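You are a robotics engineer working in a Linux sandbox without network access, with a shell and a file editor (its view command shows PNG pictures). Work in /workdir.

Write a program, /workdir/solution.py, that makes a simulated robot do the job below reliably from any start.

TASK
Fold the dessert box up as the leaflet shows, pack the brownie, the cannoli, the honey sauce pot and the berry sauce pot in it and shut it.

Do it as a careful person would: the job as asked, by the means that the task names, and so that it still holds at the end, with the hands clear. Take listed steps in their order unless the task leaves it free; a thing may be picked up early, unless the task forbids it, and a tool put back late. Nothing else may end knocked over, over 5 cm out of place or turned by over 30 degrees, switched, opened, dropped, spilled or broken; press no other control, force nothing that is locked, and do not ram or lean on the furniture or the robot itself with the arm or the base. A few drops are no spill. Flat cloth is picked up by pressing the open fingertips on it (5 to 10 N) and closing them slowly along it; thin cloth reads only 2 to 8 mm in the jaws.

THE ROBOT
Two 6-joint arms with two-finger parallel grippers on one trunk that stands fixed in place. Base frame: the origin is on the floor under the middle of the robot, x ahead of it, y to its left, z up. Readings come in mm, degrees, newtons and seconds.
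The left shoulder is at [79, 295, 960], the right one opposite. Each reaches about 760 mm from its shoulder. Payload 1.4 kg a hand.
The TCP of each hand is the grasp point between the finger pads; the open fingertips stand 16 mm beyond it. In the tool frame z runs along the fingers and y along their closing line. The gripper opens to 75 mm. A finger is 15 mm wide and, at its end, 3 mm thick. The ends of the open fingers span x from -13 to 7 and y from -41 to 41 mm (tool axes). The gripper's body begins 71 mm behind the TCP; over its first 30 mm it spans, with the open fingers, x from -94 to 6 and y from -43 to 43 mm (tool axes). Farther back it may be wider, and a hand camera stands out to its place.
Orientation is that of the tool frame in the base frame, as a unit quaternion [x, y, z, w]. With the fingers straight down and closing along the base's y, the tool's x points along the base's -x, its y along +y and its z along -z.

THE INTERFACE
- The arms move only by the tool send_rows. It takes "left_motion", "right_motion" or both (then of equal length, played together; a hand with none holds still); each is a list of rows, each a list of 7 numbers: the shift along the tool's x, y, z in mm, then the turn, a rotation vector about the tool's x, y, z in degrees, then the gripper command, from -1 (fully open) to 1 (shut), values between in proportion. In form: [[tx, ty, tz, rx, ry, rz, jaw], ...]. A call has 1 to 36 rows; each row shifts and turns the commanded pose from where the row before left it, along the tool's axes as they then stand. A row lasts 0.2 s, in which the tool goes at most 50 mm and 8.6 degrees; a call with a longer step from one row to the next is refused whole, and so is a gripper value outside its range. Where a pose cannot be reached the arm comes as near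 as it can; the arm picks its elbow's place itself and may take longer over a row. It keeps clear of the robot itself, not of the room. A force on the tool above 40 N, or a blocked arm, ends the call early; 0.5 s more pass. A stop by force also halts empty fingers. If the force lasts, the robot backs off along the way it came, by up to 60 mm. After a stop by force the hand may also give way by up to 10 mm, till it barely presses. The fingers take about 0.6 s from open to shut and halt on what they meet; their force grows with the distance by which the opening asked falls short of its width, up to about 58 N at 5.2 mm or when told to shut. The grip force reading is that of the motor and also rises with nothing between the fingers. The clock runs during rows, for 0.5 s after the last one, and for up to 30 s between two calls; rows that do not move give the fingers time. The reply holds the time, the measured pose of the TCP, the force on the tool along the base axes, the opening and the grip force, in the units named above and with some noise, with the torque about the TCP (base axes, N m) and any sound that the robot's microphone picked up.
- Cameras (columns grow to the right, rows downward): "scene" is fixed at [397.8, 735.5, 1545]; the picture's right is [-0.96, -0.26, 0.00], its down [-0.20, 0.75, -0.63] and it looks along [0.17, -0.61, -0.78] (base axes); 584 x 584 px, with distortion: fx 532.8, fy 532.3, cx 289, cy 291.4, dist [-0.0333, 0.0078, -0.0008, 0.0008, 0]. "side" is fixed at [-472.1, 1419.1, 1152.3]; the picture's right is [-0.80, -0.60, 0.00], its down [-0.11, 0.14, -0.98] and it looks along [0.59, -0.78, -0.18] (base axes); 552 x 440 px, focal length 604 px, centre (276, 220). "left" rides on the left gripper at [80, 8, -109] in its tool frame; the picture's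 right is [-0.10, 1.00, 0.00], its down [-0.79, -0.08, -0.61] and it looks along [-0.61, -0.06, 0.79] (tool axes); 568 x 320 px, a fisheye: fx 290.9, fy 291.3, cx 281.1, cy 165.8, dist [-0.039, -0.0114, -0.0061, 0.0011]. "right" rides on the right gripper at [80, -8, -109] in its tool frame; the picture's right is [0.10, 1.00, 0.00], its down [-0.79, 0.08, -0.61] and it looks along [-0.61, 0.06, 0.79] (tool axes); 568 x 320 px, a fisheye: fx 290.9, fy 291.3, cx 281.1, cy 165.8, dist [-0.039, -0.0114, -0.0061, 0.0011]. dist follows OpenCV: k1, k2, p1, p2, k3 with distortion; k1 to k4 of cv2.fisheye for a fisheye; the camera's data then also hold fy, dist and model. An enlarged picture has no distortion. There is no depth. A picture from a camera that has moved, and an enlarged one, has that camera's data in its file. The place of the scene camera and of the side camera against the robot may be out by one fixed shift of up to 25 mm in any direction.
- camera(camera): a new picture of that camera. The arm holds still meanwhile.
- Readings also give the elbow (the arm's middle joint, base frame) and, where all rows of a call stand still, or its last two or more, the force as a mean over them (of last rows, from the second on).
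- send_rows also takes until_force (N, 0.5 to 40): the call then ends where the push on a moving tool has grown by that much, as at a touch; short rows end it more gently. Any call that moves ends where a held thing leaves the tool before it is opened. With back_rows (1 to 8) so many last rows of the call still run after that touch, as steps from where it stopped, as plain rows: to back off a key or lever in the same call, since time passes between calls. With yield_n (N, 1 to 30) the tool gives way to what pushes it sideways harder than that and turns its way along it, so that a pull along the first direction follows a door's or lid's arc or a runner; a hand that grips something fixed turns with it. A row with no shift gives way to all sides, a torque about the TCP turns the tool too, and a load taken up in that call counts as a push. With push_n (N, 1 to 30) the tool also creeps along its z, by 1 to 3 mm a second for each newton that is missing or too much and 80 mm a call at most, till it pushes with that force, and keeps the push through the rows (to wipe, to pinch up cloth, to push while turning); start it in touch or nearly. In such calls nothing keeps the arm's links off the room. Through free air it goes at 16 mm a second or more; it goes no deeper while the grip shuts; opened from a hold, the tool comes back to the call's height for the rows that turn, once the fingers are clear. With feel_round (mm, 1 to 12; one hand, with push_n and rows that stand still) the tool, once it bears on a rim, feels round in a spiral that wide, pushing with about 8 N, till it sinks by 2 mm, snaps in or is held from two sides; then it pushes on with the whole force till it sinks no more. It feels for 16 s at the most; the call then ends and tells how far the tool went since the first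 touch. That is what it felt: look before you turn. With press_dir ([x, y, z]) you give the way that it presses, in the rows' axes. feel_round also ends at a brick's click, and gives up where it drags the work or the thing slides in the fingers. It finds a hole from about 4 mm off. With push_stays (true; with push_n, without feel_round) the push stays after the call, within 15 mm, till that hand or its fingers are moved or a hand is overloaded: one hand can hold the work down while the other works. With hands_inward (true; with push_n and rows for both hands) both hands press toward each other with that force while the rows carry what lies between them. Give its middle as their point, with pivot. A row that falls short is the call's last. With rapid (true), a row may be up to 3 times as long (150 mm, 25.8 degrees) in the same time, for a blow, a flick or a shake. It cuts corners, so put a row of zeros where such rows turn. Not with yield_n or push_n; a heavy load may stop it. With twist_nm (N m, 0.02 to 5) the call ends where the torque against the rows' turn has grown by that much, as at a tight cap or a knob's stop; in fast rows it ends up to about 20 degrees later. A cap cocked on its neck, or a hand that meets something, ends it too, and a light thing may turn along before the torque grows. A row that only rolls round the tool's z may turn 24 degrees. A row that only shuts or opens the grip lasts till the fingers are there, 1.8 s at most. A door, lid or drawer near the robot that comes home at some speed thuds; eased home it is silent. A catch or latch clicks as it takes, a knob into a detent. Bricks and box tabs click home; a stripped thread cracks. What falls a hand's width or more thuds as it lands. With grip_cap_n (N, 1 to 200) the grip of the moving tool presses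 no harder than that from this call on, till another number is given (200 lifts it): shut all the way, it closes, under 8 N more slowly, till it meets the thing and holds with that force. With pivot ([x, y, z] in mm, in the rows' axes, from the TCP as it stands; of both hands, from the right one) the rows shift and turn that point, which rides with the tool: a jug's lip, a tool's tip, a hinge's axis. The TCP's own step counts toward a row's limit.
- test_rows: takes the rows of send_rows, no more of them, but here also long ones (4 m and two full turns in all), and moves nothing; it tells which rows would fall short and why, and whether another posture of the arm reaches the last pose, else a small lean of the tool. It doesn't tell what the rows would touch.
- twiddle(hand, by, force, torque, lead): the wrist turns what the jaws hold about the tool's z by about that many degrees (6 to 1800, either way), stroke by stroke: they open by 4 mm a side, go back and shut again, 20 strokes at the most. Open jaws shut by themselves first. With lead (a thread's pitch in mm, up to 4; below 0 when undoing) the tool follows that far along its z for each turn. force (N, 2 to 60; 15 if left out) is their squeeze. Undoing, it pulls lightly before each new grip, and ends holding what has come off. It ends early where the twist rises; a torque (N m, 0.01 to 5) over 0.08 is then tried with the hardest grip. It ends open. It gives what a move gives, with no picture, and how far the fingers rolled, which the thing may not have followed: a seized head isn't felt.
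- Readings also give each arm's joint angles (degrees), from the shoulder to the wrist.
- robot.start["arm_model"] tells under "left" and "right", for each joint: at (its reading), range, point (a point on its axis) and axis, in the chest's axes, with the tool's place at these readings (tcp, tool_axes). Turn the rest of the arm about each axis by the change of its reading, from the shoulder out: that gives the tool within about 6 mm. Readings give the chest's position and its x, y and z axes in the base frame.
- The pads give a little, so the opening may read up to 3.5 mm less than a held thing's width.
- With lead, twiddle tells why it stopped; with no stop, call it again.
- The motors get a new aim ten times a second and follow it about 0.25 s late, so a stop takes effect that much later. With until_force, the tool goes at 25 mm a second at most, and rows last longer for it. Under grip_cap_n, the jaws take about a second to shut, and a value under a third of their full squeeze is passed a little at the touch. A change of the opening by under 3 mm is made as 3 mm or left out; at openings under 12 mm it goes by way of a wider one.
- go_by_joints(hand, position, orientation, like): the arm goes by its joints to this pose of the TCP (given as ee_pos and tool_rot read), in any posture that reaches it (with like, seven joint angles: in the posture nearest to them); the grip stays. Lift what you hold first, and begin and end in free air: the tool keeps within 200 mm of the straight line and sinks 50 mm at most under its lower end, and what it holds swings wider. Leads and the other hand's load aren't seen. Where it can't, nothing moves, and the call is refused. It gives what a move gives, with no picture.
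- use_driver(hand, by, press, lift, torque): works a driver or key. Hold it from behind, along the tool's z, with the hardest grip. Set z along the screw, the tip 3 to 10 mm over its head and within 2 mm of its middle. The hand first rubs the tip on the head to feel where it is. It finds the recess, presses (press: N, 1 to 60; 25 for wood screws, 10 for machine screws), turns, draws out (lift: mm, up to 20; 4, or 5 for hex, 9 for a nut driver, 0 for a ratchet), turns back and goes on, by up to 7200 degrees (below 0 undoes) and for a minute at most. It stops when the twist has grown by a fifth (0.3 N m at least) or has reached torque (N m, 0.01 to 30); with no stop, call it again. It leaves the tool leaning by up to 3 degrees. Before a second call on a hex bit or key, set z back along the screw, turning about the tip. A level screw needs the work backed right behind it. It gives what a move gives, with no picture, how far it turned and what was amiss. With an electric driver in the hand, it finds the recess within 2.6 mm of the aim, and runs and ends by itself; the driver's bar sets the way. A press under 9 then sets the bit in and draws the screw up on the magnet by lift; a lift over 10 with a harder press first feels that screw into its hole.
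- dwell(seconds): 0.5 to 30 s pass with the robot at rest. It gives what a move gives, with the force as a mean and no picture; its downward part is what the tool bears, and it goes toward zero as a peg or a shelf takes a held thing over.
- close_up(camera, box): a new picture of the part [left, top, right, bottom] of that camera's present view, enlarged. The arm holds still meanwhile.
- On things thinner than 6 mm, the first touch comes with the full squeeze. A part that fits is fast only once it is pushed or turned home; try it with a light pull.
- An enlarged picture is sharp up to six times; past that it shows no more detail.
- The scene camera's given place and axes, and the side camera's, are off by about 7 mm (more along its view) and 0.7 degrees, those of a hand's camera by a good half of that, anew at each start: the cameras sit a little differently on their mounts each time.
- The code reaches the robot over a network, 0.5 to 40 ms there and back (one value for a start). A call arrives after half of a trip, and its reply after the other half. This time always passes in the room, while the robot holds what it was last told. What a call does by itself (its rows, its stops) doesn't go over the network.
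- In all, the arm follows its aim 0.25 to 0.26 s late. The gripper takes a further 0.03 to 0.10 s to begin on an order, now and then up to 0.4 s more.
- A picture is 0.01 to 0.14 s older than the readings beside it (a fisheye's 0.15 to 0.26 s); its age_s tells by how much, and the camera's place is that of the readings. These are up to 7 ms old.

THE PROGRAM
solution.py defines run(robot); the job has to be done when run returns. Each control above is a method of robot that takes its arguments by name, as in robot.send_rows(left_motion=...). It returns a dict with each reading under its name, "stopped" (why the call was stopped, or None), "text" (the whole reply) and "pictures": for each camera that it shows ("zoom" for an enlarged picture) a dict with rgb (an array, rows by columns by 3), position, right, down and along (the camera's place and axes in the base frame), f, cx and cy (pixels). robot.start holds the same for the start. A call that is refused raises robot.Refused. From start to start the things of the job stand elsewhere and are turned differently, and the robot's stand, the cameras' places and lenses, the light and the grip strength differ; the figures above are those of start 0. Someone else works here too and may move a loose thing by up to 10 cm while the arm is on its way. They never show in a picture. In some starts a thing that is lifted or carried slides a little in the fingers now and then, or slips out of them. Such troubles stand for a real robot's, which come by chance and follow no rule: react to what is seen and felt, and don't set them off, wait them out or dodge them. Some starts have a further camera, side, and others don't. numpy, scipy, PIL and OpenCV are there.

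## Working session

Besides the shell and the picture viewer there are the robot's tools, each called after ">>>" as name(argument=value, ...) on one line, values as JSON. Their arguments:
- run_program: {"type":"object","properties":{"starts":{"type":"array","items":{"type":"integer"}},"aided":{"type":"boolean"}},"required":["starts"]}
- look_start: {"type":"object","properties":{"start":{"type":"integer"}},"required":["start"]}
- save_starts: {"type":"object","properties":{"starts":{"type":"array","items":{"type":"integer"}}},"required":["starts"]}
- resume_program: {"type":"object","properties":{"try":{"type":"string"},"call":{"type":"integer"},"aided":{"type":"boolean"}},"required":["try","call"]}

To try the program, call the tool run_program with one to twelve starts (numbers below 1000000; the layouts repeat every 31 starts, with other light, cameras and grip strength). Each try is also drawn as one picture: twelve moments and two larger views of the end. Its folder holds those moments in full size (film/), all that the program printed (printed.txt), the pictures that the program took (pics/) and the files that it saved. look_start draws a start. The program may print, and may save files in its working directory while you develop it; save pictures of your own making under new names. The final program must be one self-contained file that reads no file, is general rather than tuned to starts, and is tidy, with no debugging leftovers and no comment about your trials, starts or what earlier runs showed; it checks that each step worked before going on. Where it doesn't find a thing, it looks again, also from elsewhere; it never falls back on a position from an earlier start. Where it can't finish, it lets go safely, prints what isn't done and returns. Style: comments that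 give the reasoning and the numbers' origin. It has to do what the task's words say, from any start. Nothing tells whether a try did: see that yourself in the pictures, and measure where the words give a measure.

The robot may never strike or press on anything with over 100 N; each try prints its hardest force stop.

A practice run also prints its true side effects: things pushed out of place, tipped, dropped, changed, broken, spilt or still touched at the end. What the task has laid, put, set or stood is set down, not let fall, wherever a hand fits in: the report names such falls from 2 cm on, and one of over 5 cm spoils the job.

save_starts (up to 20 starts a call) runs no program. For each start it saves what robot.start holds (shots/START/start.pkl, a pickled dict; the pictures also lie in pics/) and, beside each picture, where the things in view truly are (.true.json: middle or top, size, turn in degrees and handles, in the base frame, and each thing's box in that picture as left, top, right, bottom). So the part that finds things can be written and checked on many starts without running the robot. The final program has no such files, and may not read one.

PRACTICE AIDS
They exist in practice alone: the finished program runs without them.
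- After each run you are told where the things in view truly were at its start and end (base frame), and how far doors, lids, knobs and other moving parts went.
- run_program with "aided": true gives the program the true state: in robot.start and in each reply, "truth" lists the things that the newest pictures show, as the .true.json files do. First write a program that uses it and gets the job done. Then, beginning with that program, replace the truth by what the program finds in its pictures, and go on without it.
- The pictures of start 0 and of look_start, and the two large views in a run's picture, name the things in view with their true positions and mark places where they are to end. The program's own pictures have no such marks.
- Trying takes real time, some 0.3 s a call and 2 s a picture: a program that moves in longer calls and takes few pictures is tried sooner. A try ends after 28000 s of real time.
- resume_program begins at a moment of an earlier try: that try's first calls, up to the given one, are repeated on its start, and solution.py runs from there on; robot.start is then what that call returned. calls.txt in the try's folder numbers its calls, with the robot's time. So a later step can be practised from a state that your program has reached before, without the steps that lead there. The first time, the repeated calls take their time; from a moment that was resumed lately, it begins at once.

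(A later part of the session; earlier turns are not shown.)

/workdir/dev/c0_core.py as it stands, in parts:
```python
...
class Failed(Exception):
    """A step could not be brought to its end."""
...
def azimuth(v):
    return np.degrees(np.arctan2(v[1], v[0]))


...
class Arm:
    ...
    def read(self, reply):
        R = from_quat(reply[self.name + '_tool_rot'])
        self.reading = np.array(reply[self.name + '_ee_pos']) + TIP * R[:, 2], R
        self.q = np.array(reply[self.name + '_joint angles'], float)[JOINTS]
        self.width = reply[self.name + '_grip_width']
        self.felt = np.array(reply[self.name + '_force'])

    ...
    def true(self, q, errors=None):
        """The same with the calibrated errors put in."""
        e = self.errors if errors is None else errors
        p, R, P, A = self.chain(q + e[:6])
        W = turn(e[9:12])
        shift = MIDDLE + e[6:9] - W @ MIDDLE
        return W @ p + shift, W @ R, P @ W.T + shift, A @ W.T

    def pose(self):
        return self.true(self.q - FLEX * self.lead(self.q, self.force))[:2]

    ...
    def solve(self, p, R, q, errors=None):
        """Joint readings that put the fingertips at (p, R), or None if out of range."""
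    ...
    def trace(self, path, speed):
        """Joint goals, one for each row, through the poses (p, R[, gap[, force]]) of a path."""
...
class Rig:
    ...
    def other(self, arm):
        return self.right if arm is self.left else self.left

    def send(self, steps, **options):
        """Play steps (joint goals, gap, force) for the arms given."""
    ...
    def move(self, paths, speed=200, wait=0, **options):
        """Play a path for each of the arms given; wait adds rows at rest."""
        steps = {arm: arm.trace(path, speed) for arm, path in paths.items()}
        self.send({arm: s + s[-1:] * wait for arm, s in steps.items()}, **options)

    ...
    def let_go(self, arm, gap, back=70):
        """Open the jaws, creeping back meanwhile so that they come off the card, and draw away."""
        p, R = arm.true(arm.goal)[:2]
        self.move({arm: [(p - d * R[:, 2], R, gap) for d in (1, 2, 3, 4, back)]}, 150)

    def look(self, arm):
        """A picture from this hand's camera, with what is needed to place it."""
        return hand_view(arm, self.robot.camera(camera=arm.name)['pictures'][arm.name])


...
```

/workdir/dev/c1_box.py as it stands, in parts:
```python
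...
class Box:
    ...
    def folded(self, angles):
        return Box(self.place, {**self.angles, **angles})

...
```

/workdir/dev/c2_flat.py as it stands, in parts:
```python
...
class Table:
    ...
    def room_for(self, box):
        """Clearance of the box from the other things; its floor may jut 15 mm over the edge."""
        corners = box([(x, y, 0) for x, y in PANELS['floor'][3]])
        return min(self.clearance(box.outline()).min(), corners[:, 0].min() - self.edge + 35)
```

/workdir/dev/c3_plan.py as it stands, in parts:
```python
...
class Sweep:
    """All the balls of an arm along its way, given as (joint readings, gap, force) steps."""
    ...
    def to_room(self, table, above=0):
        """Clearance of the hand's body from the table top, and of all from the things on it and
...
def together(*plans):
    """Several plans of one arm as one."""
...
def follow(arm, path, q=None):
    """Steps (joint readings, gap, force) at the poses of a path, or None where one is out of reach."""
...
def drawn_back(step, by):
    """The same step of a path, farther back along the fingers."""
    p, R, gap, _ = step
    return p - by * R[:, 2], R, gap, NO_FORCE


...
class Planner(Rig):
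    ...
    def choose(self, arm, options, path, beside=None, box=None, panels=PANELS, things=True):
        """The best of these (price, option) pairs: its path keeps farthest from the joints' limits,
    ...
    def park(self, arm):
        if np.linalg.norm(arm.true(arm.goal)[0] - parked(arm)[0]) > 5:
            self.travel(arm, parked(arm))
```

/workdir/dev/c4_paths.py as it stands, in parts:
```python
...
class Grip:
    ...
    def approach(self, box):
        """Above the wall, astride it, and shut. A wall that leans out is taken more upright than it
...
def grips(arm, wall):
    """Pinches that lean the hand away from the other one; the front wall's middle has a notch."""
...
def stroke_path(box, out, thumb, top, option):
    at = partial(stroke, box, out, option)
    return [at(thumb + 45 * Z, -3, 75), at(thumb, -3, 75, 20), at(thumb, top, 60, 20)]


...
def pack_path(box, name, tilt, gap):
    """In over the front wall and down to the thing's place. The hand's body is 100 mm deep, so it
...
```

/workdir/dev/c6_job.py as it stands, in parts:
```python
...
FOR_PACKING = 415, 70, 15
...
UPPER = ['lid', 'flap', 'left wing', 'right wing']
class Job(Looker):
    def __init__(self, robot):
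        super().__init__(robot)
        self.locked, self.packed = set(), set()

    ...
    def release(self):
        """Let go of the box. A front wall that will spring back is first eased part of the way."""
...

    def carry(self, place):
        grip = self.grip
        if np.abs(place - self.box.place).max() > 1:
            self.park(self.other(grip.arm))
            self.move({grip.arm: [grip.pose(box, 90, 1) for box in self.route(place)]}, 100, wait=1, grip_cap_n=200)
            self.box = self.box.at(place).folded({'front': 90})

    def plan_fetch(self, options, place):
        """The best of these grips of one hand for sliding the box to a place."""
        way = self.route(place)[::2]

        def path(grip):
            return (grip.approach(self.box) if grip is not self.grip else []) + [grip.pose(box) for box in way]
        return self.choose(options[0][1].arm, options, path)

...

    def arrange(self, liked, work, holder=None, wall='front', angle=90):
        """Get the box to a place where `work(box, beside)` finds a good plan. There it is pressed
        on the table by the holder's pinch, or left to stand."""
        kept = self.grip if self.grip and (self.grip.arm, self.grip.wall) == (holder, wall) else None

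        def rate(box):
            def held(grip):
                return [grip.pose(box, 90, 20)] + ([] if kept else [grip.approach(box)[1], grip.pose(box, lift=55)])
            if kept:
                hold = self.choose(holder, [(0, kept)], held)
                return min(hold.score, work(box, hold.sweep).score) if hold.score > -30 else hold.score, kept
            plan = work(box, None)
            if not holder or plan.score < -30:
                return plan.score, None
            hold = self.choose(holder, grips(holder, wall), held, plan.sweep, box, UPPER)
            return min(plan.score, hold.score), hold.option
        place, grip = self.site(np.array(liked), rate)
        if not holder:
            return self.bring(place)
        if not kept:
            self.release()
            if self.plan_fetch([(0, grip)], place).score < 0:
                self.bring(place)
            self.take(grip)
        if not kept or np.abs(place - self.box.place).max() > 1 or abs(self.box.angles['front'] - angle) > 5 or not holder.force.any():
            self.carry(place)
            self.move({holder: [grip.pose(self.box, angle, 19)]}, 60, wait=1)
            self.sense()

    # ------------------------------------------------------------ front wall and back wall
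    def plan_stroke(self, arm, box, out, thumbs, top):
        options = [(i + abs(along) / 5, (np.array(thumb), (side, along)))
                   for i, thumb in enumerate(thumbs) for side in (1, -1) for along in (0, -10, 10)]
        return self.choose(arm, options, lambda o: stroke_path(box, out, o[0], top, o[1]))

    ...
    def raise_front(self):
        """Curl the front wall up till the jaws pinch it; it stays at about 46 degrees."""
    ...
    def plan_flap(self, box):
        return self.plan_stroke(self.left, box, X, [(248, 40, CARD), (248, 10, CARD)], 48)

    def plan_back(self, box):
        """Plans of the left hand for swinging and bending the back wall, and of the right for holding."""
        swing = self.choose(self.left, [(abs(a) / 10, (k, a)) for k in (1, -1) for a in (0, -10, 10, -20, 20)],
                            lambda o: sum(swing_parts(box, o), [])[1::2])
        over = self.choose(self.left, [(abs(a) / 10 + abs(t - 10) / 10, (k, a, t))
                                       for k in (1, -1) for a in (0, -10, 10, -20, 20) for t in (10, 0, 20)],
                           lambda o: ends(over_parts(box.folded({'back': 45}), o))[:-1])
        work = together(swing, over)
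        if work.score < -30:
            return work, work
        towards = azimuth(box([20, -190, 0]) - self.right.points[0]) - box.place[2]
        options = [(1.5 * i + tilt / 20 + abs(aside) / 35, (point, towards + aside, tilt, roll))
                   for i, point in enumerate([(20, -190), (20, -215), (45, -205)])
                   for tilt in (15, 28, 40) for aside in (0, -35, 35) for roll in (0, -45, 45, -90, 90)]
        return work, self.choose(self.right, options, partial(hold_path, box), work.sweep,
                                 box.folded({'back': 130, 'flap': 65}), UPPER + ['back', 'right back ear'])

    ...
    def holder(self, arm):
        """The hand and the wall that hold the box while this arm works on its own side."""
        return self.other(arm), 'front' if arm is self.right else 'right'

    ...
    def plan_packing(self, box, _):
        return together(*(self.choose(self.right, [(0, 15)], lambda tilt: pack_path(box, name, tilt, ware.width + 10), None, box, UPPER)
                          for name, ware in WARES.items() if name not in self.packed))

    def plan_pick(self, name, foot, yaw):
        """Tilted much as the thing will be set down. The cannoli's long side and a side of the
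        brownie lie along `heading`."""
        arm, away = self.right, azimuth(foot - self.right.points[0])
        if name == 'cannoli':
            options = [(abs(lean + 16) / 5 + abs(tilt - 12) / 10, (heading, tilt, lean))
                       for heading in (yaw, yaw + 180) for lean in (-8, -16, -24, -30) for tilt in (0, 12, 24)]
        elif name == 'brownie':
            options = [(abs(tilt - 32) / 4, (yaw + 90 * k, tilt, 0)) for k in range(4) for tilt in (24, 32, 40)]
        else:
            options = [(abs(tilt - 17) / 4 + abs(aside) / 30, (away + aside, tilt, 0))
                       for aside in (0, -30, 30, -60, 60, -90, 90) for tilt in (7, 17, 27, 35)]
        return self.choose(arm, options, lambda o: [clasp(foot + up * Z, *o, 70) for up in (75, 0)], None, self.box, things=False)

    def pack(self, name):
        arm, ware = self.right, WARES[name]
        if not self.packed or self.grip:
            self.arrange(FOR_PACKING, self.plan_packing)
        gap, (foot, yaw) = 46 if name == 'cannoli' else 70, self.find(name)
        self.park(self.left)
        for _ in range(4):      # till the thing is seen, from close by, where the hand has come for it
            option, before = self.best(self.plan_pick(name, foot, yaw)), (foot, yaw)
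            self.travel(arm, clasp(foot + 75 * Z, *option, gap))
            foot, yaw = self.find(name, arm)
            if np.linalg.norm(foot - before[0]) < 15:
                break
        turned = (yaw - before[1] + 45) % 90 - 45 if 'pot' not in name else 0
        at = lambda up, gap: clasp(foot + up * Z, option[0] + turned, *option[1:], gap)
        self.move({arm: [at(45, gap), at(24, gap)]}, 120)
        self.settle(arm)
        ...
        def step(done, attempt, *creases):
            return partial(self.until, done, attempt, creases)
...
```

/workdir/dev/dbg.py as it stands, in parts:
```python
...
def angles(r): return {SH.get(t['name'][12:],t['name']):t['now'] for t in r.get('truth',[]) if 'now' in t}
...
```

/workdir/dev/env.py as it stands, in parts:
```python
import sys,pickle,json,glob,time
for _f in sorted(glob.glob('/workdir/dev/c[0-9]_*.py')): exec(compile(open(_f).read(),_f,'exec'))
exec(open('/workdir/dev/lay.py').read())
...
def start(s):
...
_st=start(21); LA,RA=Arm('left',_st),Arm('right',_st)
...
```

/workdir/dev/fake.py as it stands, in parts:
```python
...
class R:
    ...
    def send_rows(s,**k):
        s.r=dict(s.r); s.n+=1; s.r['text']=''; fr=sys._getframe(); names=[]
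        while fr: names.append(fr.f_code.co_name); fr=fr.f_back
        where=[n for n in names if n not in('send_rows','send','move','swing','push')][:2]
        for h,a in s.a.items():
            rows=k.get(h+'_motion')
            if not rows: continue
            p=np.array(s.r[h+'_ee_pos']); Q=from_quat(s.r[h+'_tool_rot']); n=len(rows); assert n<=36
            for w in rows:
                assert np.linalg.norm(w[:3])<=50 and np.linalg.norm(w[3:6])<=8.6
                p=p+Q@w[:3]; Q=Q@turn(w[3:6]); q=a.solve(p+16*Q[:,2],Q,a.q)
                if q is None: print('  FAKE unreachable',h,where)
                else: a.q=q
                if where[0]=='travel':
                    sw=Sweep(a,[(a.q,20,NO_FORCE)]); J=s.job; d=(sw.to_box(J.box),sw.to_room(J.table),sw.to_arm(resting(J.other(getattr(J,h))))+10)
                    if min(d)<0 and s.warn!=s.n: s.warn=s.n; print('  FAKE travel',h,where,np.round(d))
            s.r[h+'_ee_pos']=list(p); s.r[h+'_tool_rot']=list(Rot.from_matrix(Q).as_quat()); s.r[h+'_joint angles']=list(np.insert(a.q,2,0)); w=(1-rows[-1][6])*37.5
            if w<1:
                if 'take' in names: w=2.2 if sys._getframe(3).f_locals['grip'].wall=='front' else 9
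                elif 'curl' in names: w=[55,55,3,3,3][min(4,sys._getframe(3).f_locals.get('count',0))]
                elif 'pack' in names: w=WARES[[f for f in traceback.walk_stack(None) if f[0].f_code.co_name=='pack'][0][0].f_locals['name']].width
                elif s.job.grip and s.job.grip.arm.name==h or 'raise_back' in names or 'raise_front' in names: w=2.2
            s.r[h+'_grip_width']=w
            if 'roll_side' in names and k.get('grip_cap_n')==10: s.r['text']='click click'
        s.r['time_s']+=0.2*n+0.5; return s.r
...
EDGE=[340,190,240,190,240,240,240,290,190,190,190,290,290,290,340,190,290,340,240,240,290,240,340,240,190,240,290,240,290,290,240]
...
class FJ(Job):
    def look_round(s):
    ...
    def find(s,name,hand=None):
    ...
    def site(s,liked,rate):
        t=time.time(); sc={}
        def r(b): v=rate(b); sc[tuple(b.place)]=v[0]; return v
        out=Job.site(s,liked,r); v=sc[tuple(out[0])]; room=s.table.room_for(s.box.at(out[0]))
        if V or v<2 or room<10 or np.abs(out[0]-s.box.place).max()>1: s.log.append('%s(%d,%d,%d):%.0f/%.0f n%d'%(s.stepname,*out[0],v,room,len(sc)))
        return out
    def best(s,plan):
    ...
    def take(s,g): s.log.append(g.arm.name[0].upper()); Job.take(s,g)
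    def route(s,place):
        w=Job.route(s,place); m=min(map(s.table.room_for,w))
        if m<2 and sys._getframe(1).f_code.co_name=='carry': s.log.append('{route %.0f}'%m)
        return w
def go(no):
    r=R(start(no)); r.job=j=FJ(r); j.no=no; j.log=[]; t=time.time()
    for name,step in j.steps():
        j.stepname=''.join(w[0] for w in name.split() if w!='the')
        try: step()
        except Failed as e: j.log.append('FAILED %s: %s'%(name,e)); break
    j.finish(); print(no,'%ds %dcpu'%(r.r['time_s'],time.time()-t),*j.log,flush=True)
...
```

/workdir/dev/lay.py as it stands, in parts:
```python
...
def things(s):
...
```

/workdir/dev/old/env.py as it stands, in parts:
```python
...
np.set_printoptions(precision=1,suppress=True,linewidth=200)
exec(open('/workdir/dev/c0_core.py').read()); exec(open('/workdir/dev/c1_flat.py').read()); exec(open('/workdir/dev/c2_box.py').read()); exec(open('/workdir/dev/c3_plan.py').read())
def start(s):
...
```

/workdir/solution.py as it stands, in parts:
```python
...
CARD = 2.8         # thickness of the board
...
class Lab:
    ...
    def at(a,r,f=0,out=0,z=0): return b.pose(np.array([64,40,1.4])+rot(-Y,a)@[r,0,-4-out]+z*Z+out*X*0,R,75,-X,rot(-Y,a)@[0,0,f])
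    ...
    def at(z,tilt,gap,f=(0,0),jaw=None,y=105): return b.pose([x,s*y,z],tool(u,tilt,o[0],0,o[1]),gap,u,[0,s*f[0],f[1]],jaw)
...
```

```bash
cd /workdir; python3 - <<'E'
import re
s=open('dev/fake.py').read()
s=s.replace("if 'take' in names: w=2.2 if sys._getframe(3).f_locals['grip'].wall=='front' else 9","if where[0]=='take': w=2.2 if sys._getframe(3).f_locals['grip'].wall=='front' else 9")
s=s.replace("elif 'curl' in names:","elif where[0]=='curl':").replace("elif 'pack' in names:","elif 'pack' in names and 'arrange' not in names and h=='right':")
open('dev/fake.py','w').write(s)
E
export OMP_NUM_THREADS=1 OPENBLAS_NUM_THREADS=1; (python3 dev/fake.py $(seq 0 2 30) > /tmp/f0.txt 2>&1 &) ; timeout 560 python3 dev/fake.py $(seq 1 2 29) > /tmp/f1.txt 2>&1; cat /tmp/f0.txt /tmp/f1.txt | cut -c1-330
```

```text
0 512s 34cpu [raise_front -10] tf(430,106,68):4/6 n17 L bw(430,106,68):4/6 n6 rw(405,255,-4):12/29 n10 L L rw(410,130,-1):11/22 n3 R pb(430,130,33):19/15 n11 R rw(435,110,-14):20/23 n3 L L ll(435,170,-20):12/35 n23
2 498s 32cpu tf(370,166,56):17/23 n2 rw(390,295,-4):16/112 n30 L L rw(410,130,11):8/55 n60 R pb(370,70,33):20/22 n6 R rw(435,110,-20):19/43 n2 L L
  FAKE travel right ['travel', 'lift_side'] [ 41. -15. 298.]
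4 504s 40cpu tf(370,206,62):15/28 n3 rw(390,315,-10):0/58 n21 L L rw(390,315,-10):0/58 n1 rw(390,315,-10):0/58 n1 rw(410,190,17):7/37 n60 lw(410,150,4):19/31 n3 R pb(355,170,33):14/36 n6 R rw(435,150,-8):20/23 n4 R L ll(405,170,-38):9/36 n60
  FAKE travel left ['travel', 'take'] [ 35.  -6. 530.]
6 519s 30cpu tf(385,186,62):16/32 n4 [bring -13] L rw(450,275,-16):10/62 n18 L L rw(410,130,11):8/34 n60 R pb(355,110,33):14/37 n3 R rw(435,130,-20):19/37 n4 R L
8 474s 16cpu tf(370,146,50):16/73 n3 rw(420,215,-4):12/120 n12 R L lw(410,90,4):19/127 n5 R R L ll(435,110,-20):12/139 n2
10 474s 16cpu rw(450,195,-16):12/106 n11 [bring -10] R L lw(410,90,4):19/135 n5 R R L ll(435,110,-20):12/148 n2
12 472s 18cpu tf(400,126,56):17/22 n3 {route -10} rw(420,175,-4):16/60 n6 L L lw(395,70,4):19/67 n4 R R L
14 490s 29cpu [raise_front -7] tf(430,66,62):16/4 n21 L bw(430,66,62):16/4 n7 rw(420,195,-4):12/31 n6 L L lw(410,90,4):19/34 n4 R R L ll(435,110,-20):12/35 n2
16 477s 18cpu [raise_front -7] tf(400,126,56):17/22 n4 rw(420,215,-10):12/35 n5 L L lw(410,90,4):19/46 n5 R R L ll(435,130,-20):12/67 n7
18 474s 17cpu tf(355,146,62):17/29 n2 rw(450,195,-16):12/125 n11 L L lw(410,90,4):19/134 n5 R R L ll(435,110,-20):12/135 n2
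  FAKE travel right ['travel', 'pack'] [ -8.  34. 453.]
20 492s 34cpu [raise_front -2] tf(400,186,62):5/18 n16 L rw(450,195,-16):12/30 n9 L L lw(410,90,4):19/26 n4 R [pack -5] R L ll(435,110,-20):12/40 n2
1 508s 25cpu tf(370,166,56):17/26 n2 rw(450,295,-16):12/90 n12 L L rw(410,130,11):8/32 n60 R pb(445,110,39):20/28 n3 R rw(435,110,-20):20/31 n2 L L
3 493s 19cpu tf(370,146,50):16/69 n3 rw(420,255,-4):11/107 n20 R L rw(410,130,5):11/79 n2 R pb(415,30,15):20/25 n2 R rw(435,110,-20):19/116 n2 L L
5 491s 16cpu tf(370,146,50):16/45 n3 R rw(450,195,-16):12/97 n11 R L lw(410,90,4):19/132 n5 R R L ll(435,110,-20):12/135 n2
7 481s 20cpu tf(400,146,62):16/22 n4 rw(450,175,-16):12/25 n8 L L lw(410,90,4):19/69 n5 R R L ll(435,110,-20):12/71 n2
9 503s 31cpu tf(370,146,50):16/56 n2 {route -5} rw(435,275,-16):5/71 n31 L L rw(410,130,11):8/25 n60 R pb(445,70,33):20/29 n4 R rw(435,110,-20):19/47 n2 L L
11 485s 18cpu tf(400,126,56):17/22 n4 L rw(420,175,-4):16/27 n6 L L lw(395,70,4):19/45 n4 R R L
13 507s 28cpu tf(400,126,56):17/22 n4 R rw(405,255,2):12/80 n30 L L rw(410,130,5):11/80 n2 R pb(415,30,15):20/24 n2 R rw(435,110,-20):19/83 n2 L L
15 513s 17cpu tf(370,146,50):16/67 n3 [bring -6] R rw(450,215,-16):12/86 n15 R L rw(410,130,5):11/109 n2 R pb(415,30,15):20/38 n2 R rw(435,110,-20):19/136 n2 L L
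17 491s 29cpu tf(475,86,62):-2/8 n16 L bw(475,86,62):-2/8 n6 [raise_back -0] [raise_back -2] rw(450,175,-16):12/28 n6 L L lw(410,90,4):19/34 n4 R R L ll(435,110,-20):12/35 n2
19 497s 15cpu tf(370,146,50):16/45 n3 R rw(420,175,-4):16/111 n6 R L lw(395,70,4):19/119 n4 R R L
21 501s 26cpu tf(370,146,50):16/45 n3 rw(480,215,-22):9/77 n40 R L rw(410,130,5):11/90 n2 R pb(415,50,27):20/32 n3 R rw(435,110,-20):19/95 n2 L L
23 479s 14cpu tf(370,146,50):16/39 n3 rw(420,175,-4):16/28 n5 R L lw(395,70,4):19/65 n4 R R L
25 492s 15cpu tf(385,146,50):10/60 n2 [bring -8] L rw(420,175,-4):16/120 n6 R L lw(395,70,4):19/119 n4 R R L
27 491s 17cpu tf(385,146,56):17/59 n2 rw(450,215,-16):12/118 n13 L L rw(410,130,5):11/120 n2 R pb(415,30,15):20/52 n2 R rw(435,110,-20):19/135 n2 L L
29 497s 29cpu [raise_front -2] tf(400,126,56):17/22 n4 rw(375,255,2):13/50 n33 L L lw(410,90,4):19/82 n5 L R R L ll(435,110,-20):12/83 n2
```

View /workdir/start0/pics/000_left.png

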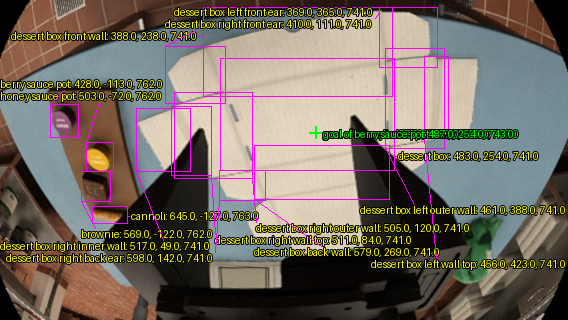

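```bash
cd /workdir; tail -6 /tmp/f0.txt | cut -c1-330; cat dev/lay.py; ls runs/066_start21 runs/066_start21/pics | head -30; df -h /workdir | tail -1; du -sh runs; free -g | head -2
```

```text
12 472s 18cpu tf(400,126,56):17/22 n3 {route -10} rw(420,175,-4):16/60 n6 L L lw(395,70,4):19/67 n4 R R L
14 490s 29cpu [raise_front -7] tf(430,66,62):16/4 n21 L bw(430,66,62):16/4 n7 rw(420,195,-4):12/31 n6 L L lw(410,90,4):19/34 n4 R R L ll(435,110,-20):12/35 n2
16 477s 18cpu [raise_front -7] tf(400,126,56):17/22 n4 rw(420,215,-10):12/35 n5 L L lw(410,90,4):19/46 n5 R R L ll(435,130,-20):12/67 n7
18 474s 17cpu tf(355,146,62):17/29 n2 rw(450,195,-16):12/125 n11 L L lw(410,90,4):19/134 n5 R R L ll(435,110,-20):12/135 n2
  FAKE travel right ['travel', 'pack'] [ -8.  34. 453.]
20 492s 34cpu [raise_front -2] tf(400,186,62):5/18 n16 L rw(450,195,-16):12/30 n9 L L lw(410,90,4):19/26 n4 R [pack -5] R L ll(435,110,-20):12/40 n2
import json,glob
def things(s):
    T={}
    for f in glob.glob(f'/workdir/shots/{s%31}/pics/*.true.json'):
        for t in json.load(open(f))['things']: T[t['name']]=t
    return T
ITEMS=('brownie','cannoli','honey sauce pot','berry sauce pot')
runs/066_start21:
calls.txt
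film
film.png
log.pkl
m.png
pics
printed.txt
solution.py

runs/066_start21/pics:
267_zoom.json
267_zoom.png
274_zoom.json
274_zoom.png
/dev/vda        252G  2.3G   79G   3% /
503M	runs
               total        used        free      shared  buff/cache   available
Mem:               3           0           3           0           0           3
```

```bash
cd /workdir; ps aux | grep fake | head -3; tail -4 /tmp/f0.txt | cut -c1-250; export OMP_NUM_THREADS=1 OPENBLAS_NUM_THREADS=1; timeout 200 python3 dev/fake.py 24 26 28 30 2>&1 | cut -c1-330; cat shots/22/pics/000_scene.true.json | python3 -c "
import json,sys
for t in json.load(sys.stdin)['things']: print({k:v for k,v in t.items() if k!='box'})" | cut -c1-220 | head -30
```

```text
agent     9214  0.0  0.0   4320  2676 ?        S    09:55   0:00 grep fake
16 477s 18cpu [raise_front -7] tf(400,126,56):17/22 n4 rw(420,215,-10):12/35 n5 L L lw(410,90,4):19/46 n5 R R L ll(435,130,-20):12/67 n7
18 474s 17cpu tf(355,146,62):17/29 n2 rw(450,195,-16):12/125 n11 L L lw(410,90,4):19/134 n5 R R L ll(435,110,-20):12/135 n2
  FAKE travel right ['travel', 'pack'] [ -8.  34. 453.]
20 492s 34cpu [raise_front -2] tf(400,186,62):5/18 n16 L rw(450,195,-16):12/30 n9 L L lw(410,90,4):19/26 n4 R [pack -5] R L ll(435,110,-20):12/40 n2
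trying again: no posture keeps clear
trying again: no posture keeps clear
trying again: no posture keeps clear
trying again: no posture keeps clear
24 27s 5cpu tf(385,146,50):10/42 n2 [bring -34] tf(385,146,50):10/42 n2 [bring -34] tf(385,146,50):10/42 n2 [bring -34] tf(385,146,50):10/42 n2 [bring -34] FAILED the tuck flap: it did not take in 4 tries
trying again: no posture keeps clear
trying again: no posture keeps clear
trying again: no posture keeps clear
trying again: no posture keeps clear
26 26s 12cpu tf(400,166,62):16/22 n4 [bring -inf] tf(400,166,62):16/22 n4 [bring -inf] tf(400,166,62):16/22 n4 [bring -inf] tf(400,166,62):16/22 n4 [bring -inf] FAILED the tuck flap: it did not take in 4 tries
28 510s 34cpu tf(400,186,56):9/18 n8 rw(435,275,-22):2/59 n25 L L rw(410,130,11):8/20 n44 R pb(445,130,39):11/28 n5 R rw(435,130,-20):20/31 n3 L L
30 501s 27cpu tf(370,166,56):17/22 n2 rw(465,295,-22):3/93 n24 L L rw(440,110,11):-3/11 n58 [roll_side -9] R pb(370,110,27):20/28 n4 R rw(435,110,-20):20/31 n2 L L
{'name': 'dessert box', 'centre': [456.0, 334.0, 741.0], 'size': [206.0, 128.0, 3.0], 'yaw': -84.0, 'tilt': 0, 'foot_top_z': [740.0, 743.0]}
{'name': 'brownie', 'centre': [573.0, -41.0, 762.0], 'size': [50.0, 46.0, 20.0], 'yaw': -94.0, 'tilt': 0, 'foot_top_z': [752.0, 772.0]}
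{'name': 'dessert box inside', 'top': [459.0, 334.0, 743.0], 'size': [162.0, 101.0], 'yaw': -84.0}
{'name': 'cannoli', 'centre': [647.0, -25.0, 763.0], 'size': [86.0, 27.0, 22.0], 'yaw': -82.0, 'tilt': 0, 'foot_top_z': [752.0, 774.0]}
{'name': 'honey sauce pot', 'centre': [495.0, -11.0, 762.0], 'size': [44.0, 44.0, 21.0], 'yaw': -86.0, 'tilt': 0, 'foot_top_z': [752.0, 773.0]}
{'name': 'berry sauce pot', 'centre': [435.0, -71.0, 762.0], 'size': [44.0, 44.0, 21.0], 'yaw': -86.0, 'tilt': 0, 'foot_top_z': [752.0, 773.0]}
{'name': 'dessert box front wall', 'centre': [360.0, 323.0, 741.0], 'moves': 'turns', 'axis': [-0.11, 0.99, 0.0], 'pivot': [392.0, 327.0, 741.0], 'now': 0.0, 'shut_open': [90.0, 0.0]}
{'name': 'dessert box right front ear', 'centre': [375.0, 195.0, 741.0], 'handles': [[381.0, 173.0, 741.0]], 'moves': 'turns', 'axis': [-0.99, -0.11, 0.0], 'pivot': [370.0, 224.0, 741.0], 'now': -0.0, 'shut_open': [90.0,
{'name': 'dessert box left front ear', 'centre': [347.0, 451.0, 741.0], 'handles': [[348.0, 475.0, 741.0]], 'moves': 'turns', 'axis': [0.99, 0.11, 0.0], 'pivot': [348.0, 422.0, 741.0], 'now': -0.0, 'shut_open': [90.0, 0.
{'name': 'dessert box right outer wall', 'centre': [470.0, 198.0, 741.0], 'moves': 'turns', 'axis': [-0.99, -0.11, 0.0], 'pivot': [467.0, 231.0, 741.0], 'now': 0.0, 'shut_open': [90.0, 0.0]}
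{'name': 'dessert box right wall top', 'centre': [474.0, 163.0, 741.0], 'moves': 'turns', 'axis': [-0.99, -0.11, 0.0], 'pivot': [474.0, 166.0, 741.0], 'now': 0.0, 'shut_open': [90.0, 0.0]}
{'name': 'dessert box left outer wall', 'centre': [441.0, 469.0, 741.0], 'moves': 'turns', 'axis': [0.99, 0.11, 0.0], 'pivot': [444.0, 436.0, 741.0], 'now': 0.0, 'shut_open': [90.0, 0.0]}
{'name': 'dessert box right inner wall', 'centre': [478.0, 128.0, 741.0], 'handles': [[481.0, 103.0, 741.0]], 'moves': 'turns', 'axis': [-0.99, -0.11, 0.0], 'pivot': [475.0, 159.0, 741.0], 'now': 0.0, 'shut_open': [90.0,
{'name': 'dessert box back wall', 'centre': [552.0, 344.0, 741.0], 'moves': 'turns', 'axis': [0.11, -0.99, 0.0], 'pivot': [519.0, 340.0, 741.0], 'now': -0.0, 'shut_open': [90.0, 0.0]}
{'name': 'dessert box left wall top', 'centre': [437.0, 504.0, 741.0], 'moves': 'turns', 'axis': [0.99, 0.11, 0.0], 'pivot': [437.0, 501.0, 741.0], 'now': 0.0, 'shut_open': [90.0, 0.0]}
{'name': 'dessert box right back ear', 'centre': [564.0, 216.0, 741.0], 'handles': [[563.0, 192.0, 741.0]], 'moves': 'turns', 'axis': [-0.99, -0.11, 0.0], 'pivot': [563.0, 245.0, 741.0], 'now': 0.0, 'shut_open': [90.0, 0
```

```bash
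cd /workdir; pkill -f fake.py; export OMP_NUM_THREADS=1 OPENBLAS_NUM_THREADS=1; cat > /tmp/a.py <<'E'
import sys; sys.argv=['x']
exec(open('/workdir/dev/fake.py').read().split("if __name__")[0])
for no in range(31):
    t=things(no)['dessert box']; print(no,np.round(t['centre'][:2]),t['yaw']+90,EDGE[no],end=' | ' if no%3<2 else '\n')
print()
def parts(j,arm,path):
    out=[]; q=None
    for st in path:
        s=follow(arm,[st],q)
        if s is None: out.append('X'); q=None; continue
        q=s[0][0]; sw=Sweep(arm,s); out.append('%d/%d'%(2*(sw.room-6),sw.to_room(j.table)))
    return ' '.join(out)
for no,place in ((24,(385,146,50)),(26,(400,166,62)),(22,(400,166,62)),(6,(385,186,62))):
    r=R(start(no)); r.job=j=FJ(r); j.no=no; j.log=[]; j.look_round(); j.raise_front(); g=j.grip; place=np.array(place,float)
    print(no,j.box.place,'kept',g.arm.name,g.side,g.along,g.at,parts(j,g.arm,[g.pose(b) for b in j.route(place)[::2]]))
    j.release()
    for arm in j.arms:
        res=sorted([(j.plan_fetch([(0,g)],place).score,i,g) for i,(p,g) in enumerate(grips(arm,'front'))],key=lambda v:-v[0])[:2]
        for sc,i,g in res: print('  ',arm.name,round(max(sc,-99)),g.side,g.along,g.at,parts(j,arm,g.approach(j.box)+[g.pose(b) for b in j.route(place)[::2]]))
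E
python3 /tmp/a.py
```

```text
0 [483. 254.] 9.0 340 | 1 [357. 297.] 13.0 190 | 2 [376. 270.] 36.0 240
3 [330. 202.] 30.0 190 | 4 [353. 314.] 8.0 240 | 5 [407. 167.] 1.0 240
6 [380. 289.] -20.0 240 | 7 [420. 234.] -11.0 290 | 8 [343. 141.] 29.0 190
9 [338. 219.] 26.0 190 | 10 [329. 201.] 28.0 190 | 11 [443. 226.] 8.0 290
12 [453. 117.] 33.0 290 | 13 [395. 214.] -2.0 290 | 14 [472. 198.] 3.0 340
15 [374. 199.] 1.0 190 | 16 [450. 202.] -12.0 290 | 17 [479. 187.] 11.0 340
18 [426. 179.] 37.0 240 | 19 [414.  41.] -7.0 240 | 20 [439. 201.] -10.0 290
21 [386. 152.] 3.0 240 | 22 [456. 334.] 6.0 340 | 23 [383. 190.] -14.0 240
24 [316. 212.] -22.0 190 | 25 [365. 120.] -7.0 240 | 26 [432. 316.] -28.0 290
27 [420. 181.] 22.0 240 | 28 [427. 243.] -27.0 290 | 29 [421. 152.] -19.0 290
30 [384. 224.] -8.0 240 | 
24 [287.5 223.5 -22. ] kept left 1 -10 55.0 50/27 35/31 12/16 X X
   left -99 1 0 35 12/-25 -2/-21 0/-13 37/24 35/29 X X X
   left -99 1 0 50 16/-20 2/-15 5/-8 41/27 35/30 -7/21 X X
   right -32 1 15 -50 21/-25 24/-32 28/-32 52/-16 78/21 76/54 63/83 39/83
   right -32 1 15 -65 39/-25 47/-32 49/-32 69/-22 84/20 80/58 64/83 36/83
26 [404.8 330.4 -28. ] kept left 1 10 -40.0 68/55 22/55 X X X
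   left -99 1 0 35 85/81 80/60 82/71 88/84 66/84 X X X
   left -99 1 0 50 92/86 87/60 89/73 85/84 72/84 -8/67 X X
   right -99 1 0 -35 X X X X X X X 26/84
   right -99 1 0 -50 X X X X X X X 24/84
22 [425.4 330.8   6. ] kept left -1 10 55.0 54/46 86/46 91/46 81/46 70/46
   left 20 -1 0 35 36/69 33/60 37/73 50/84 82/84 92/84 90/84 83/75
   left 20 -1 0 50 36/68 33/60 37/73 44/84 77/84 94/84 93/84 86/63
   right -99 1 0 -35 X X X X X X X 27/80
   right -99 1 0 -50 X X X X X X X 24/72
6 [351.1 299.5 -20. ] kept left 1 0 55.0 77/55 55/55 8/39 X X
   left -8 -1 15 50 1/-7 -4/14 0/22 11/53 59/69 84/69 67/69 53/69
   left -10 -1 15 65 -6/-2 -10/19 -7/27 3/58 57/69 79/69 71/69 57/69
   right -99 1 0 -35 X X X X X X X 19/84
   right -99 1 0 -50 X X X X X X X 16/84
```

```bash
cd /workdir; python3 - <<'E'
s=open('dev/c6_job.py').read()
a=s.index("    def carry(self, place):"); b=s.index("    def arrange(self, liked")
s=s[:a]+'''    def carry(self, way):
        grip = self.grip
        self.park(self.other(grip.arm))
        self.move({grip.arm: [grip.pose(box, 90, 1) for box in way]}, 100, wait=1, grip_cap_n=200)
        self.box = way[-1].folded({'front': 90})

    def plan_fetch(self, options, way):
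        """The best of these grips of one hand for sliding the box along a way."""
        def path(grip):
            return (grip.approach(self.box) if grip is not self.grip else []) + [grip.pose(box) for box in way[::2]]
        return self.choose(options[0][1].arm, options, path)

    def bring(self, place):
        """Slide the box to a place with whichever hand can, and let go. A wrist turns only so far,
        so a long way may take several grips."""
        for _ in range(4):
            if np.abs(place - self.box.place).max() < 1:
                break
            whole = self.route(place)
            ways = whole, whole[:7], whole[:5], whole[:3]
            way = self.grip and next((w for w in ways[:3] if self.plan_fetch([(0, self.grip)], w).score > 0), None)
            if not way:
                self.release()
                plans = [(self.plan_fetch(grips(arm, 'front'), w), w) for w in ways for arm in self.arms]
                plan, way = max(plans, key=lambda pair: min(pair[0].score, 5) + 3 * len(pair[1]) + pair[0].score / 10)
                self.take(self.best(plan))
            self.carry(way)
            self.release()
            if way is whole:
                break
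        self.release()

'''+s[b:]
s=s.replace('''        if not kept:
            self.release()
            if self.plan_fetch([(0, grip)], place).score < 0:
                self.bring(place)
            self.take(grip)
        if not kept or np.abs(place - self.box.place).max() > 1 or abs(self.box.angles['front'] - angle) > 5 or not holder.force.any():
            self.carry(place)
''','''        if not kept:
            self.release()
            if self.plan_fetch([(0, grip)], self.route(place)).score < 0:
                self.bring(place)
            self.take(grip)
        far = np.abs(place - self.box.place).max() > 1
        if far:
            self.carry(self.route(place))
        if far or not kept or abs(self.box.angles['front'] - angle) > 5 or not holder.force.any():
''')
open('dev/c6_job.py','w').write(s)
s=open('dev/fake.py').read()
s=s.replace('''    def route(s,place):
        w=Job.route(s,place); m=min(map(s.table.room_for,w))
        if m<2 and sys._getframe(1).f_code.co_name=='carry': s.log.append('{route %.0f}'%m)
        return w
''','''    def carry(s,w):
        m=min(map(s.table.room_for,w))
        if m<2: s.log.append('{route %.0f}'%m)
        Job.carry(s,w)
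''')
s=s.replace("def r(b): v=rate(b); sc[tuple(b.place)]=v[0]; return v","def r(b):\n            v=rate(b); sc[tuple(b.place)]=v[0]\n            if V: print('   ',b.place,round(max(v[0],-99)),round(s.table.room_for(b)),'%.1fs'%(time.time()-t))\n            return v")
s=s.replace("        try: step()\n","        if V: print(name,flush=True)\n        try: step()\n")
open('dev/fake.py','w').write(s)
E
export OMP_NUM_THREADS=1 OPENBLAS_NUM_THREADS=1; (timeout 100 python3 -u dev/fake.py v 22 2>&1 | head -90 > /tmp/f22.txt &); timeout 200 python3 dev/fake.py 24 26 6 25 2>&1 | cut -c1-330; cat /tmp/f22.txt | tr '\n' ';' | tr -s ' '
```

```text
24 507s 22cpu tf(385,146,50):10/42 n2 R rw(450,255,-10):15/103 n19 L L rw(410,130,5):11/87 n2 R pb(415,50,27):20/28 n3 R rw(435,110,-20):19/87 n2 L L
trying again: the left arm does not reach [273. 272. 829.]
drawing back: the left arm does not reach [273. 272. 829.]
  FAKE travel left ['travel', 'take'] [ -6.  14. 525.]
26 523s 47cpu tf(400,166,62):16/22 n4 L tf(400,166,62):16/22 n4 L rw(375,315,-4):5/47 n23 L L rw(410,170,17):9/30 n60 lw(410,130,-2):18/24 n4 R pb(385,150,27):20/24 n7 R rw(435,130,-14):20/26 n4 L L ll(435,190,-20):12/80 n43
6 520s 32cpu tf(385,186,62):16/32 n4 L rw(450,275,-16):10/62 n18 L L rw(410,130,11):8/34 n60 R pb(355,110,33):14/37 n3 R rw(435,130,-20):19/37 n4 R L
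25 492s 17cpu tf(385,146,50):10/60 n2 [bring -8] L rw(420,175,-4):16/120 n6 R L lw(395,70,4):19/119 n4 R R L
finding the blank;the front wall;the tuck flap; [425.4 330.8 6. ] -99 46 0.1s; [430. 226. 56.] -99 4 0.2s; [460. 166. 80.] -99 20 1.5s; [460. 286. 32.] -99 21 1.6s; [430. 306. 80.] -99 12 3.0s; [400. 266. 20.] -99 0 3.1s; [475. 326. 56.] -99 49 3.2s; [475. 246. 74.] -99 53 4.7s; [415. 326. 32.] -99 1 4.8s; [430. 226. 80.] -99 12 6.2s; [475. 246. 50.] -99 6 6.3s; [430. 306. 50.] -99 5 6.4s; [430. 266. 68.] -99 6 7.8s; [475. 326. 80.] -99 57 7.9s; [475. 326. 20.] -99 52 8.0s; [445. 206. 68.] -99 15 9.4s; [430. 266. 38.] -99 11 9.5s; [460. 286. 62.] -99 34 10.0s; [445. 266. 50.] -99 20 10.1s; [430. 306. 20.] -99 30 10.2s; [475. 226. 62.] -99 16 10.3s; [445. 326. 68.] -99 21 10.7s; [475. 206. 80.] -99 57 12.1s; [475. 326. 38.] -99 56 12.2s; [430. 166. 80.] -99 12 13.5s; [445. 266. 80.] -99 27 14.8s; [475. 286. 44.] -99 33 14.9s; [400. 326. 20.] -99 0 15.0s; [430. 266. 26.] -99 2 15.1s; [445. 246. 62.] -99 19 15.2s; [460. 286. 20.] -99 16 15.3s; [445. 326. 38.] -99 26 15.4s; [475. 286. 74.] -99 53 15.5s; [415. 286. 32.] -99 1 15.6s; [475. 326. 68.] -99 51 15.7s; [430. 306. 62.] -99 4 16.1s; [430. 186. 74.] -99 8 17.5s; [460. 306. 50.] -99 35 17.6s; [430. 226. 68.] -99 6 18.9s; [430. 246. 50.] -99 5 19.3s; [445. 326. 56.] -99 19 19.4s; [460. 226. 56.] -99 -1 19.5s; [445. 186. 80.] -99 27 20.8s; [460. 186. 74.] -99 16 22.1s; [430. 266. 56.] -99 4 22.5s; [445. 226. 74.] -99 23 23.9s; [445. 326. 26.] -99 37 24.0s; [430. 246. 74.] -99 8 25.3s; [460. 226. 68.] -99 35 26.7s; [475. 206. 68.] -99 15 28.1s; [430. 286. 44.] -99 7 28.2s; [445. 266. 32.] -99 1 28.3s; [475. 146. 80.] -99 0 29.6s; [460. 266. 44.] -99 16 29.7s; [460. 266. 56.] -99 34 29.8s; [445. 286. 56.] -99 19 29.8s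; [460. 226. 80.] -99 42 31.1s; [445. 286. 38.] -99 26 31.2s; [460. 266. 68.] -99 36 31.3s; [430. 286. 74.] -99 8 32.7s;trying again: no place for the box is in reach; [425.4 330.8 6. ] -99 46 0.1s; [430. 226. 56.] -99 4 0.2s; [460. 166. 80.] -99 20 1.5s; [460. 286. 32.] -99 21 1.6s; [430. 306. 80.] -99 12 3.0s; [400. 266. 20.] -99 0 3.1s; [475. 326. 56.] -99 49 3.2s; [475. 246. 74.] -99 53 4.6s; [415. 326. 32.] -99 1 4.7s; [430. 226. 80.] -99 12 6.1s; [475. 246. 50.] -99 6 6.2s; [430. 306. 50.] -99 5 6.3s; [430. 266. 68.] -99 6 7.6s; [475. 326. 80.] -99 57 7.7s; [475. 326. 20.] -99 52 7.8s; [445. 206. 68.] -99 15 9.1s; [430. 266. 38.] -99 11 9.2s; [460. 286. 62.] -99 34 9.7s; [445. 266. 50.] -99 20 9.8s; [430. 306. 20.] -99 30 9.9s; [475. 226. 62.] -99 16 10.0s; [445. 326. 68.] -99 21 10.4s; [475. 206. 80.] -99 57 11.7s; [475. 326. 38.] -99 56 11.8s; [430. 166. 80.] -99 12 13.1s; [445. 266. 80.] -99 27 14.4s;
```

```bash
cd /workdir; export OMP_NUM_THREADS=1 OPENBLAS_NUM_THREADS=1; cat > /tmp/a.py <<'E'
import sys; sys.argv=['x']
exec(open('/workdir/dev/fake.py').read().split("if __name__")[0])
no=22
r=R(start(no)); r.job=j=FJ(r); j.no=no; j.log=[]; j.look_round(); j.raise_front(); j.release()
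f=lambda p:'%3d'%max(p.score,-99)
for yaw in (30,40,50,60,70,80,90,100):
    # smallest x, then smallest y with room
    best=None
    for y in range(100,380,8):
        for x in range(390,470,5):
            if j.table.room_for(j.box.at((x,y,yaw)))>6: best=(x,y); break
        if best and best[0]<445: break
    b=j.box.at((*best,yaw))
    fl=j.plan_flap(b)
    fl2=j.choose(j.left,[(0,(np.array((248,y,CARD)),(s,a))) for y in (40,0,-40) for s in (1,-1) for a in (0,10,-10,20,-20)],lambda o:stroke_path(b,X,o[0],48,o[1]))
    work,hold=j.plan_back(b)
    towards = azimuth(b([20, -190, 0]) - j.right.points[0]) - b.place[2]
    out=[]
    for pt in [(20,-190),(0,-180),(-20,-185),(-20,-215),(-35,-200)]:
        h=j.choose(j.right,[(0,(pt,towards,t,ro)) for t in (40,50,60) for ro in (0,45,-45,90,-90)],partial(hold_path,b),work.sweep,b.folded({'back':130,'flap':65}),UPPER+['back','right back ear'])
        out.append(f(h)+(str((h.option[2:])) if h.option else ''))
    print(yaw,best,'flap',f(fl),f(fl2),fl2.option and (fl2.option[0][1],fl2.option[1]),'work',f(work),'hold',f(hold),*out)
E
python3 /tmp/a.py
```

```text
30 (420, 268) flap -99 -99 None work -99 hold -99  20(40, -45)  20(40, -45)  20(40, -45)  16(40, -45)  20(40, 90)
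40 (430, 260) flap -99 -99 None work -99 hold -99  18(40, -45)  13(40, -45)  20(40, -45)  16(40, -45)  16(40, -45)
50 (435, 244) flap -99   1 (np.float64(40.0), (-1, -20)) work -99 hold -99  12(50, -45)   7(40, -45)  16(40, -45)  16(40, -45)  16(40, -45)
60 (435, 220) flap -14  18 (np.float64(40.0), (1, -20)) work -99 hold -99   4(50, -45)  -2(50, -45)  12(50, -45)   3(60, 90)  16(40, -45)
70 (430, 188) flap  20  20 (np.float64(40.0), (1, 0)) work  17 hold -99  -8(50, -90)  -2(50, -45)   8(50, -45)   2(50, -45)   2(50, -45)
80 (425, 164) flap  20  20 (np.float64(40.0), (1, 0)) work  14 hold -99 -14(60, -45)   2(50, -45)   0(50, -45)   3(50, -45)   2(50, -45)
90 (415, 132) flap  20  20 (np.float64(40.0), (1, 0)) work -99 hold -99  -5(50, -45)   0(40, -90)  -4(40, -90)   2(50, -45)   2(50, -45)
100 (425, 116) flap  20  20 (np.float64(40.0), (1, 0)) work -99 hold -99  -5(50, -90)  -8(50, -90)  -6(50, -45) -14(50, 90)  -2(50, -45)
```

```bash
cd /workdir; python3 - <<'E'
s=open('dev/c6_job.py').read()
s=s.replace('''                   for i, point in enumerate([(20, -190), (20, -215), (45, -205)])
                   for tilt in (15, 28, 40) for aside in (0, -35, 35) for roll in (0, -45, 45, -90, 90)]''','''                   for i, point in enumerate([(20, -190), (20, -215), (45, -205), (-15, -185)])
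                   for tilt, aside in [*product((15, 28), (0, -35, 35)), (40, 0), (50, 0)] for roll in (0, -45, 45, -90, 90)]''')
s=s.replace("for side in (1, -1) for along in (0, -10, 10)]","for side in (1, -1) for along in (0, -10, 10, -20, 20)]")
open('dev/c6_job.py','w').write(s)
s=open('dev/c0_core.py').read()
s=s.replace('''        p, R = arm.true(arm.goal)[:2]
        self.move({arm: [(p - d * R[:, 2], R, gap) for d in (1, 2, 3, 4, back)]}, 150)''','''        p, R = arm.true(arm.goal)[:2]
        while back > 25 and arm.solve(p - back * R[:, 2], R, arm.goal) is None:
            back -= 10
        self.move({arm: [(p - d * R[:, 2], R, gap) for d in (1, 2, 3, 4, back)]}, 150)''')
open('dev/c0_core.py','w').write(s)
E
export OMP_NUM_THREADS=1 OPENBLAS_NUM_THREADS=1; (timeout 300 python3 -u dev/fake.py 22 0 2>&1 | cut -c1-400 > /tmp/f22.txt &); timeout 200 python3 dev/fake.py 26 17 14 20 2>&1 | cut -c1-330; cat /tmp/f22.txt
```

```text
trying again: the left arm does not reach [273. 272. 829.]
drawing back: the left arm does not reach [273. 272. 829.]
  FAKE travel left ['travel', 'take'] [ -6.  14. 525.]
26 524s 44cpu tf(400,166,62):16/22 n4 L tf(400,166,62):16/22 n4 L rw(375,315,-4):5/47 n23 L L rw(410,170,17):9/30 n60 lw(410,130,-2):18/24 n4 R pb(385,150,27):20/24 n7 R rw(435,130,-14):20/26 n4 L L ll(435,190,-20):12/80 n43
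17 491s 39cpu tf(445,186,68):-2/21 n22 L bw(445,186,68):-2/21 n5 [raise_back -2] rw(450,175,-16):12/28 n6 L L lw(410,90,4):19/34 n4 R R L ll(435,110,-20):12/35 n2
14 492s 37cpu tf(445,186,68):-2/21 n23 L bw(445,186,68):-2/21 n5 [raise_back -2] rw(420,195,-4):12/31 n6 L L lw(410,90,4):19/34 n4 R R L ll(435,110,-20):12/35 n2
  FAKE travel right ['travel', 'pack'] [ -8.  34. 453.]
20 492s 42cpu tf(400,166,68):8/20 n20 L rw(450,195,-16):12/30 n9 L L lw(410,90,4):19/26 n4 R [pack -5] R L ll(435,110,-20):12/40 n2
  FAKE travel right ['travel', 'pack'] [-13.  41. 399.]
22 520s 40cpu [raise_front -3] tf(445,186,74):-6/16 n15 bw(445,186,74):-6/16 n4 [raise_back -6] rw(450,295,-16):12/30 n9 L L rw(425,190,17):7/29 n31 lw(410,150,4):19/27 n3 R pb(385,130,9):15/1 n33 {route 1} [pack -3] lw(440,170,28):18/29 n5 R {route 1} rw(435,170,-20):20/27 n5 R L
0 512s 32cpu [raise_front -2] tf(460,126,68):-1/36 n15 L bw(460,126,68):-1/29 n1 [raise_back -1] rw(405,255,-4):12/29 n10 L L rw(410,130,-1):11/22 n3 R pb(430,130,33):19/15 n11 R rw(435,110,-14):20/23 n3 L L ll(435,170,-20):12/35 n23
```

```bash
cd /workdir; python3 - <<'E'
s=open('dev/c0_core.py').read()
a=s.index("        while back > 25 and arm.solve"); b=s.index("    def look(self, arm)")
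s=s[:a]+'''        for far in (back, 0.7 * back, 0.4 * back, 4):       # as far as the arm can
            try:
                steps = arm.trace([(p - d * R[:, 2], R, gap) for d in (1, 2, 3, 4, far)], 150)
            except Failed:
                continue
            return self.send({arm: steps})
        raise Failed('the %s hand cannot draw back' % arm.name)

'''+s[b:]
open('dev/c0_core.py','w').write(s)
s=open('dev/c6_job.py').read()
s=s.replace('''            return (grip.approach(self.box) if grip is not self.grip else []) + [grip.pose(box) for box in way[::2]]''','''            return ((grip.approach(self.box) if grip is not self.grip else []) + [grip.pose(box) for box in way[::2]]
                    + [drawn_back(grip.pose(way[-1], 65), 50)])''')
s=s.replace('''        return together(*(self.choose(self.right, [(0, 15)], lambda tilt: pack_path(box, name, tilt, ware.width + 10), None, box, UPPER)
                          for name, ware in WARES.items() if name not in self.packed))

    def plan_pick(self, name, foot, yaw):''','''        plans = []
        for name in WARES.keys() - self.packed:
            plans += [self.choose(self.right, [(0, 15)], lambda tilt: pack_path(box, name, tilt, WARES[name].width + 10), None, box, UPPER),
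                      self.plan_pick(name, *self.wares[name], box)]
        return min(plans, key=lambda plan: plan.score)

    def plan_pick(self, name, foot, yaw, box):''')
s=s.replace("for up in (75, 0)], None, self.box, things=False)","for up in (75, 0)], None, box, things=False)")
s=s.replace("self.best(self.plan_pick(name, foot, yaw))","self.best(self.plan_pick(name, foot, yaw, self.box))")
s=s.replace('''        if not self.packed or self.grip:
            self.arrange(FOR_PACKING''','''        if not self.packed or self.grip:
            self.wares = {name: self.find(name) for name in WARES.keys() - self.packed}
            self.arrange(FOR_PACKING''')
s=s.replace("self.locked, self.packed = set(), set()","self.locked, self.packed, self.wares = set(), set(), {}")
open('dev/c6_job.py','w').write(s)
E
export OMP_NUM_THREADS=1 OPENBLAS_NUM_THREADS=1; (timeout 300 python3 -u dev/fake.py 22 24 2>&1 | cut -c1-400 > /tmp/f22.txt &); timeout 200 python3 dev/fake.py 26 20 2>&1 | cut -c1-330; sleep 5; cat /tmp/f22.txt
```

```text
26 526s 41cpu tf(400,166,62):16/22 n4 L L rw(375,315,-4):5/47 n23 L L rw(410,170,17):9/30 n60 lw(410,130,-2):18/24 n4 R pb(385,150,27):19/24 n7 R rw(435,130,-14):20/26 n4 L L ll(435,190,-20):12/80 n43
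20 503s 53cpu tf(400,166,68):8/20 n20 L rw(450,195,-16):12/30 n9 L L lw(410,90,4):19/26 n4 R pb(430,110,27):6/31 n60 R rw(435,110,-20):19/40 n2 L L
  FAKE travel right ['travel', 'pack'] [-13.  41. 399.]
22 542s 49cpu [raise_front -3] tf(445,186,74):-6/16 n15 L bw(445,186,74):-6/16 n4 [raise_back -6] rw(450,295,-16):12/30 n9 L L L rw(425,190,17):7/29 n31 lw(410,150,4):19/27 n3 R pb(385,130,9):-3/1 n33 {route 1} [pack -3] lw(440,170,28):18/29 n5 R {route 1} rw(435,170,-20):20/27 n5 R L
trying again: no posture keeps clear
trying again: no posture keeps clear
trying again: no posture keeps clear
trying again: no posture keeps clear
24 27s 10cpu tf(385,146,50):10/42 n2 [bring -34] tf(385,146,50):10/42 n2 [bring -34] tf(385,146,50):10/42 n2 [bring -34] tf(385,146,50):10/42 n2 [bring -34] FAILED the tuck flap: it did not take in 4 tries
```

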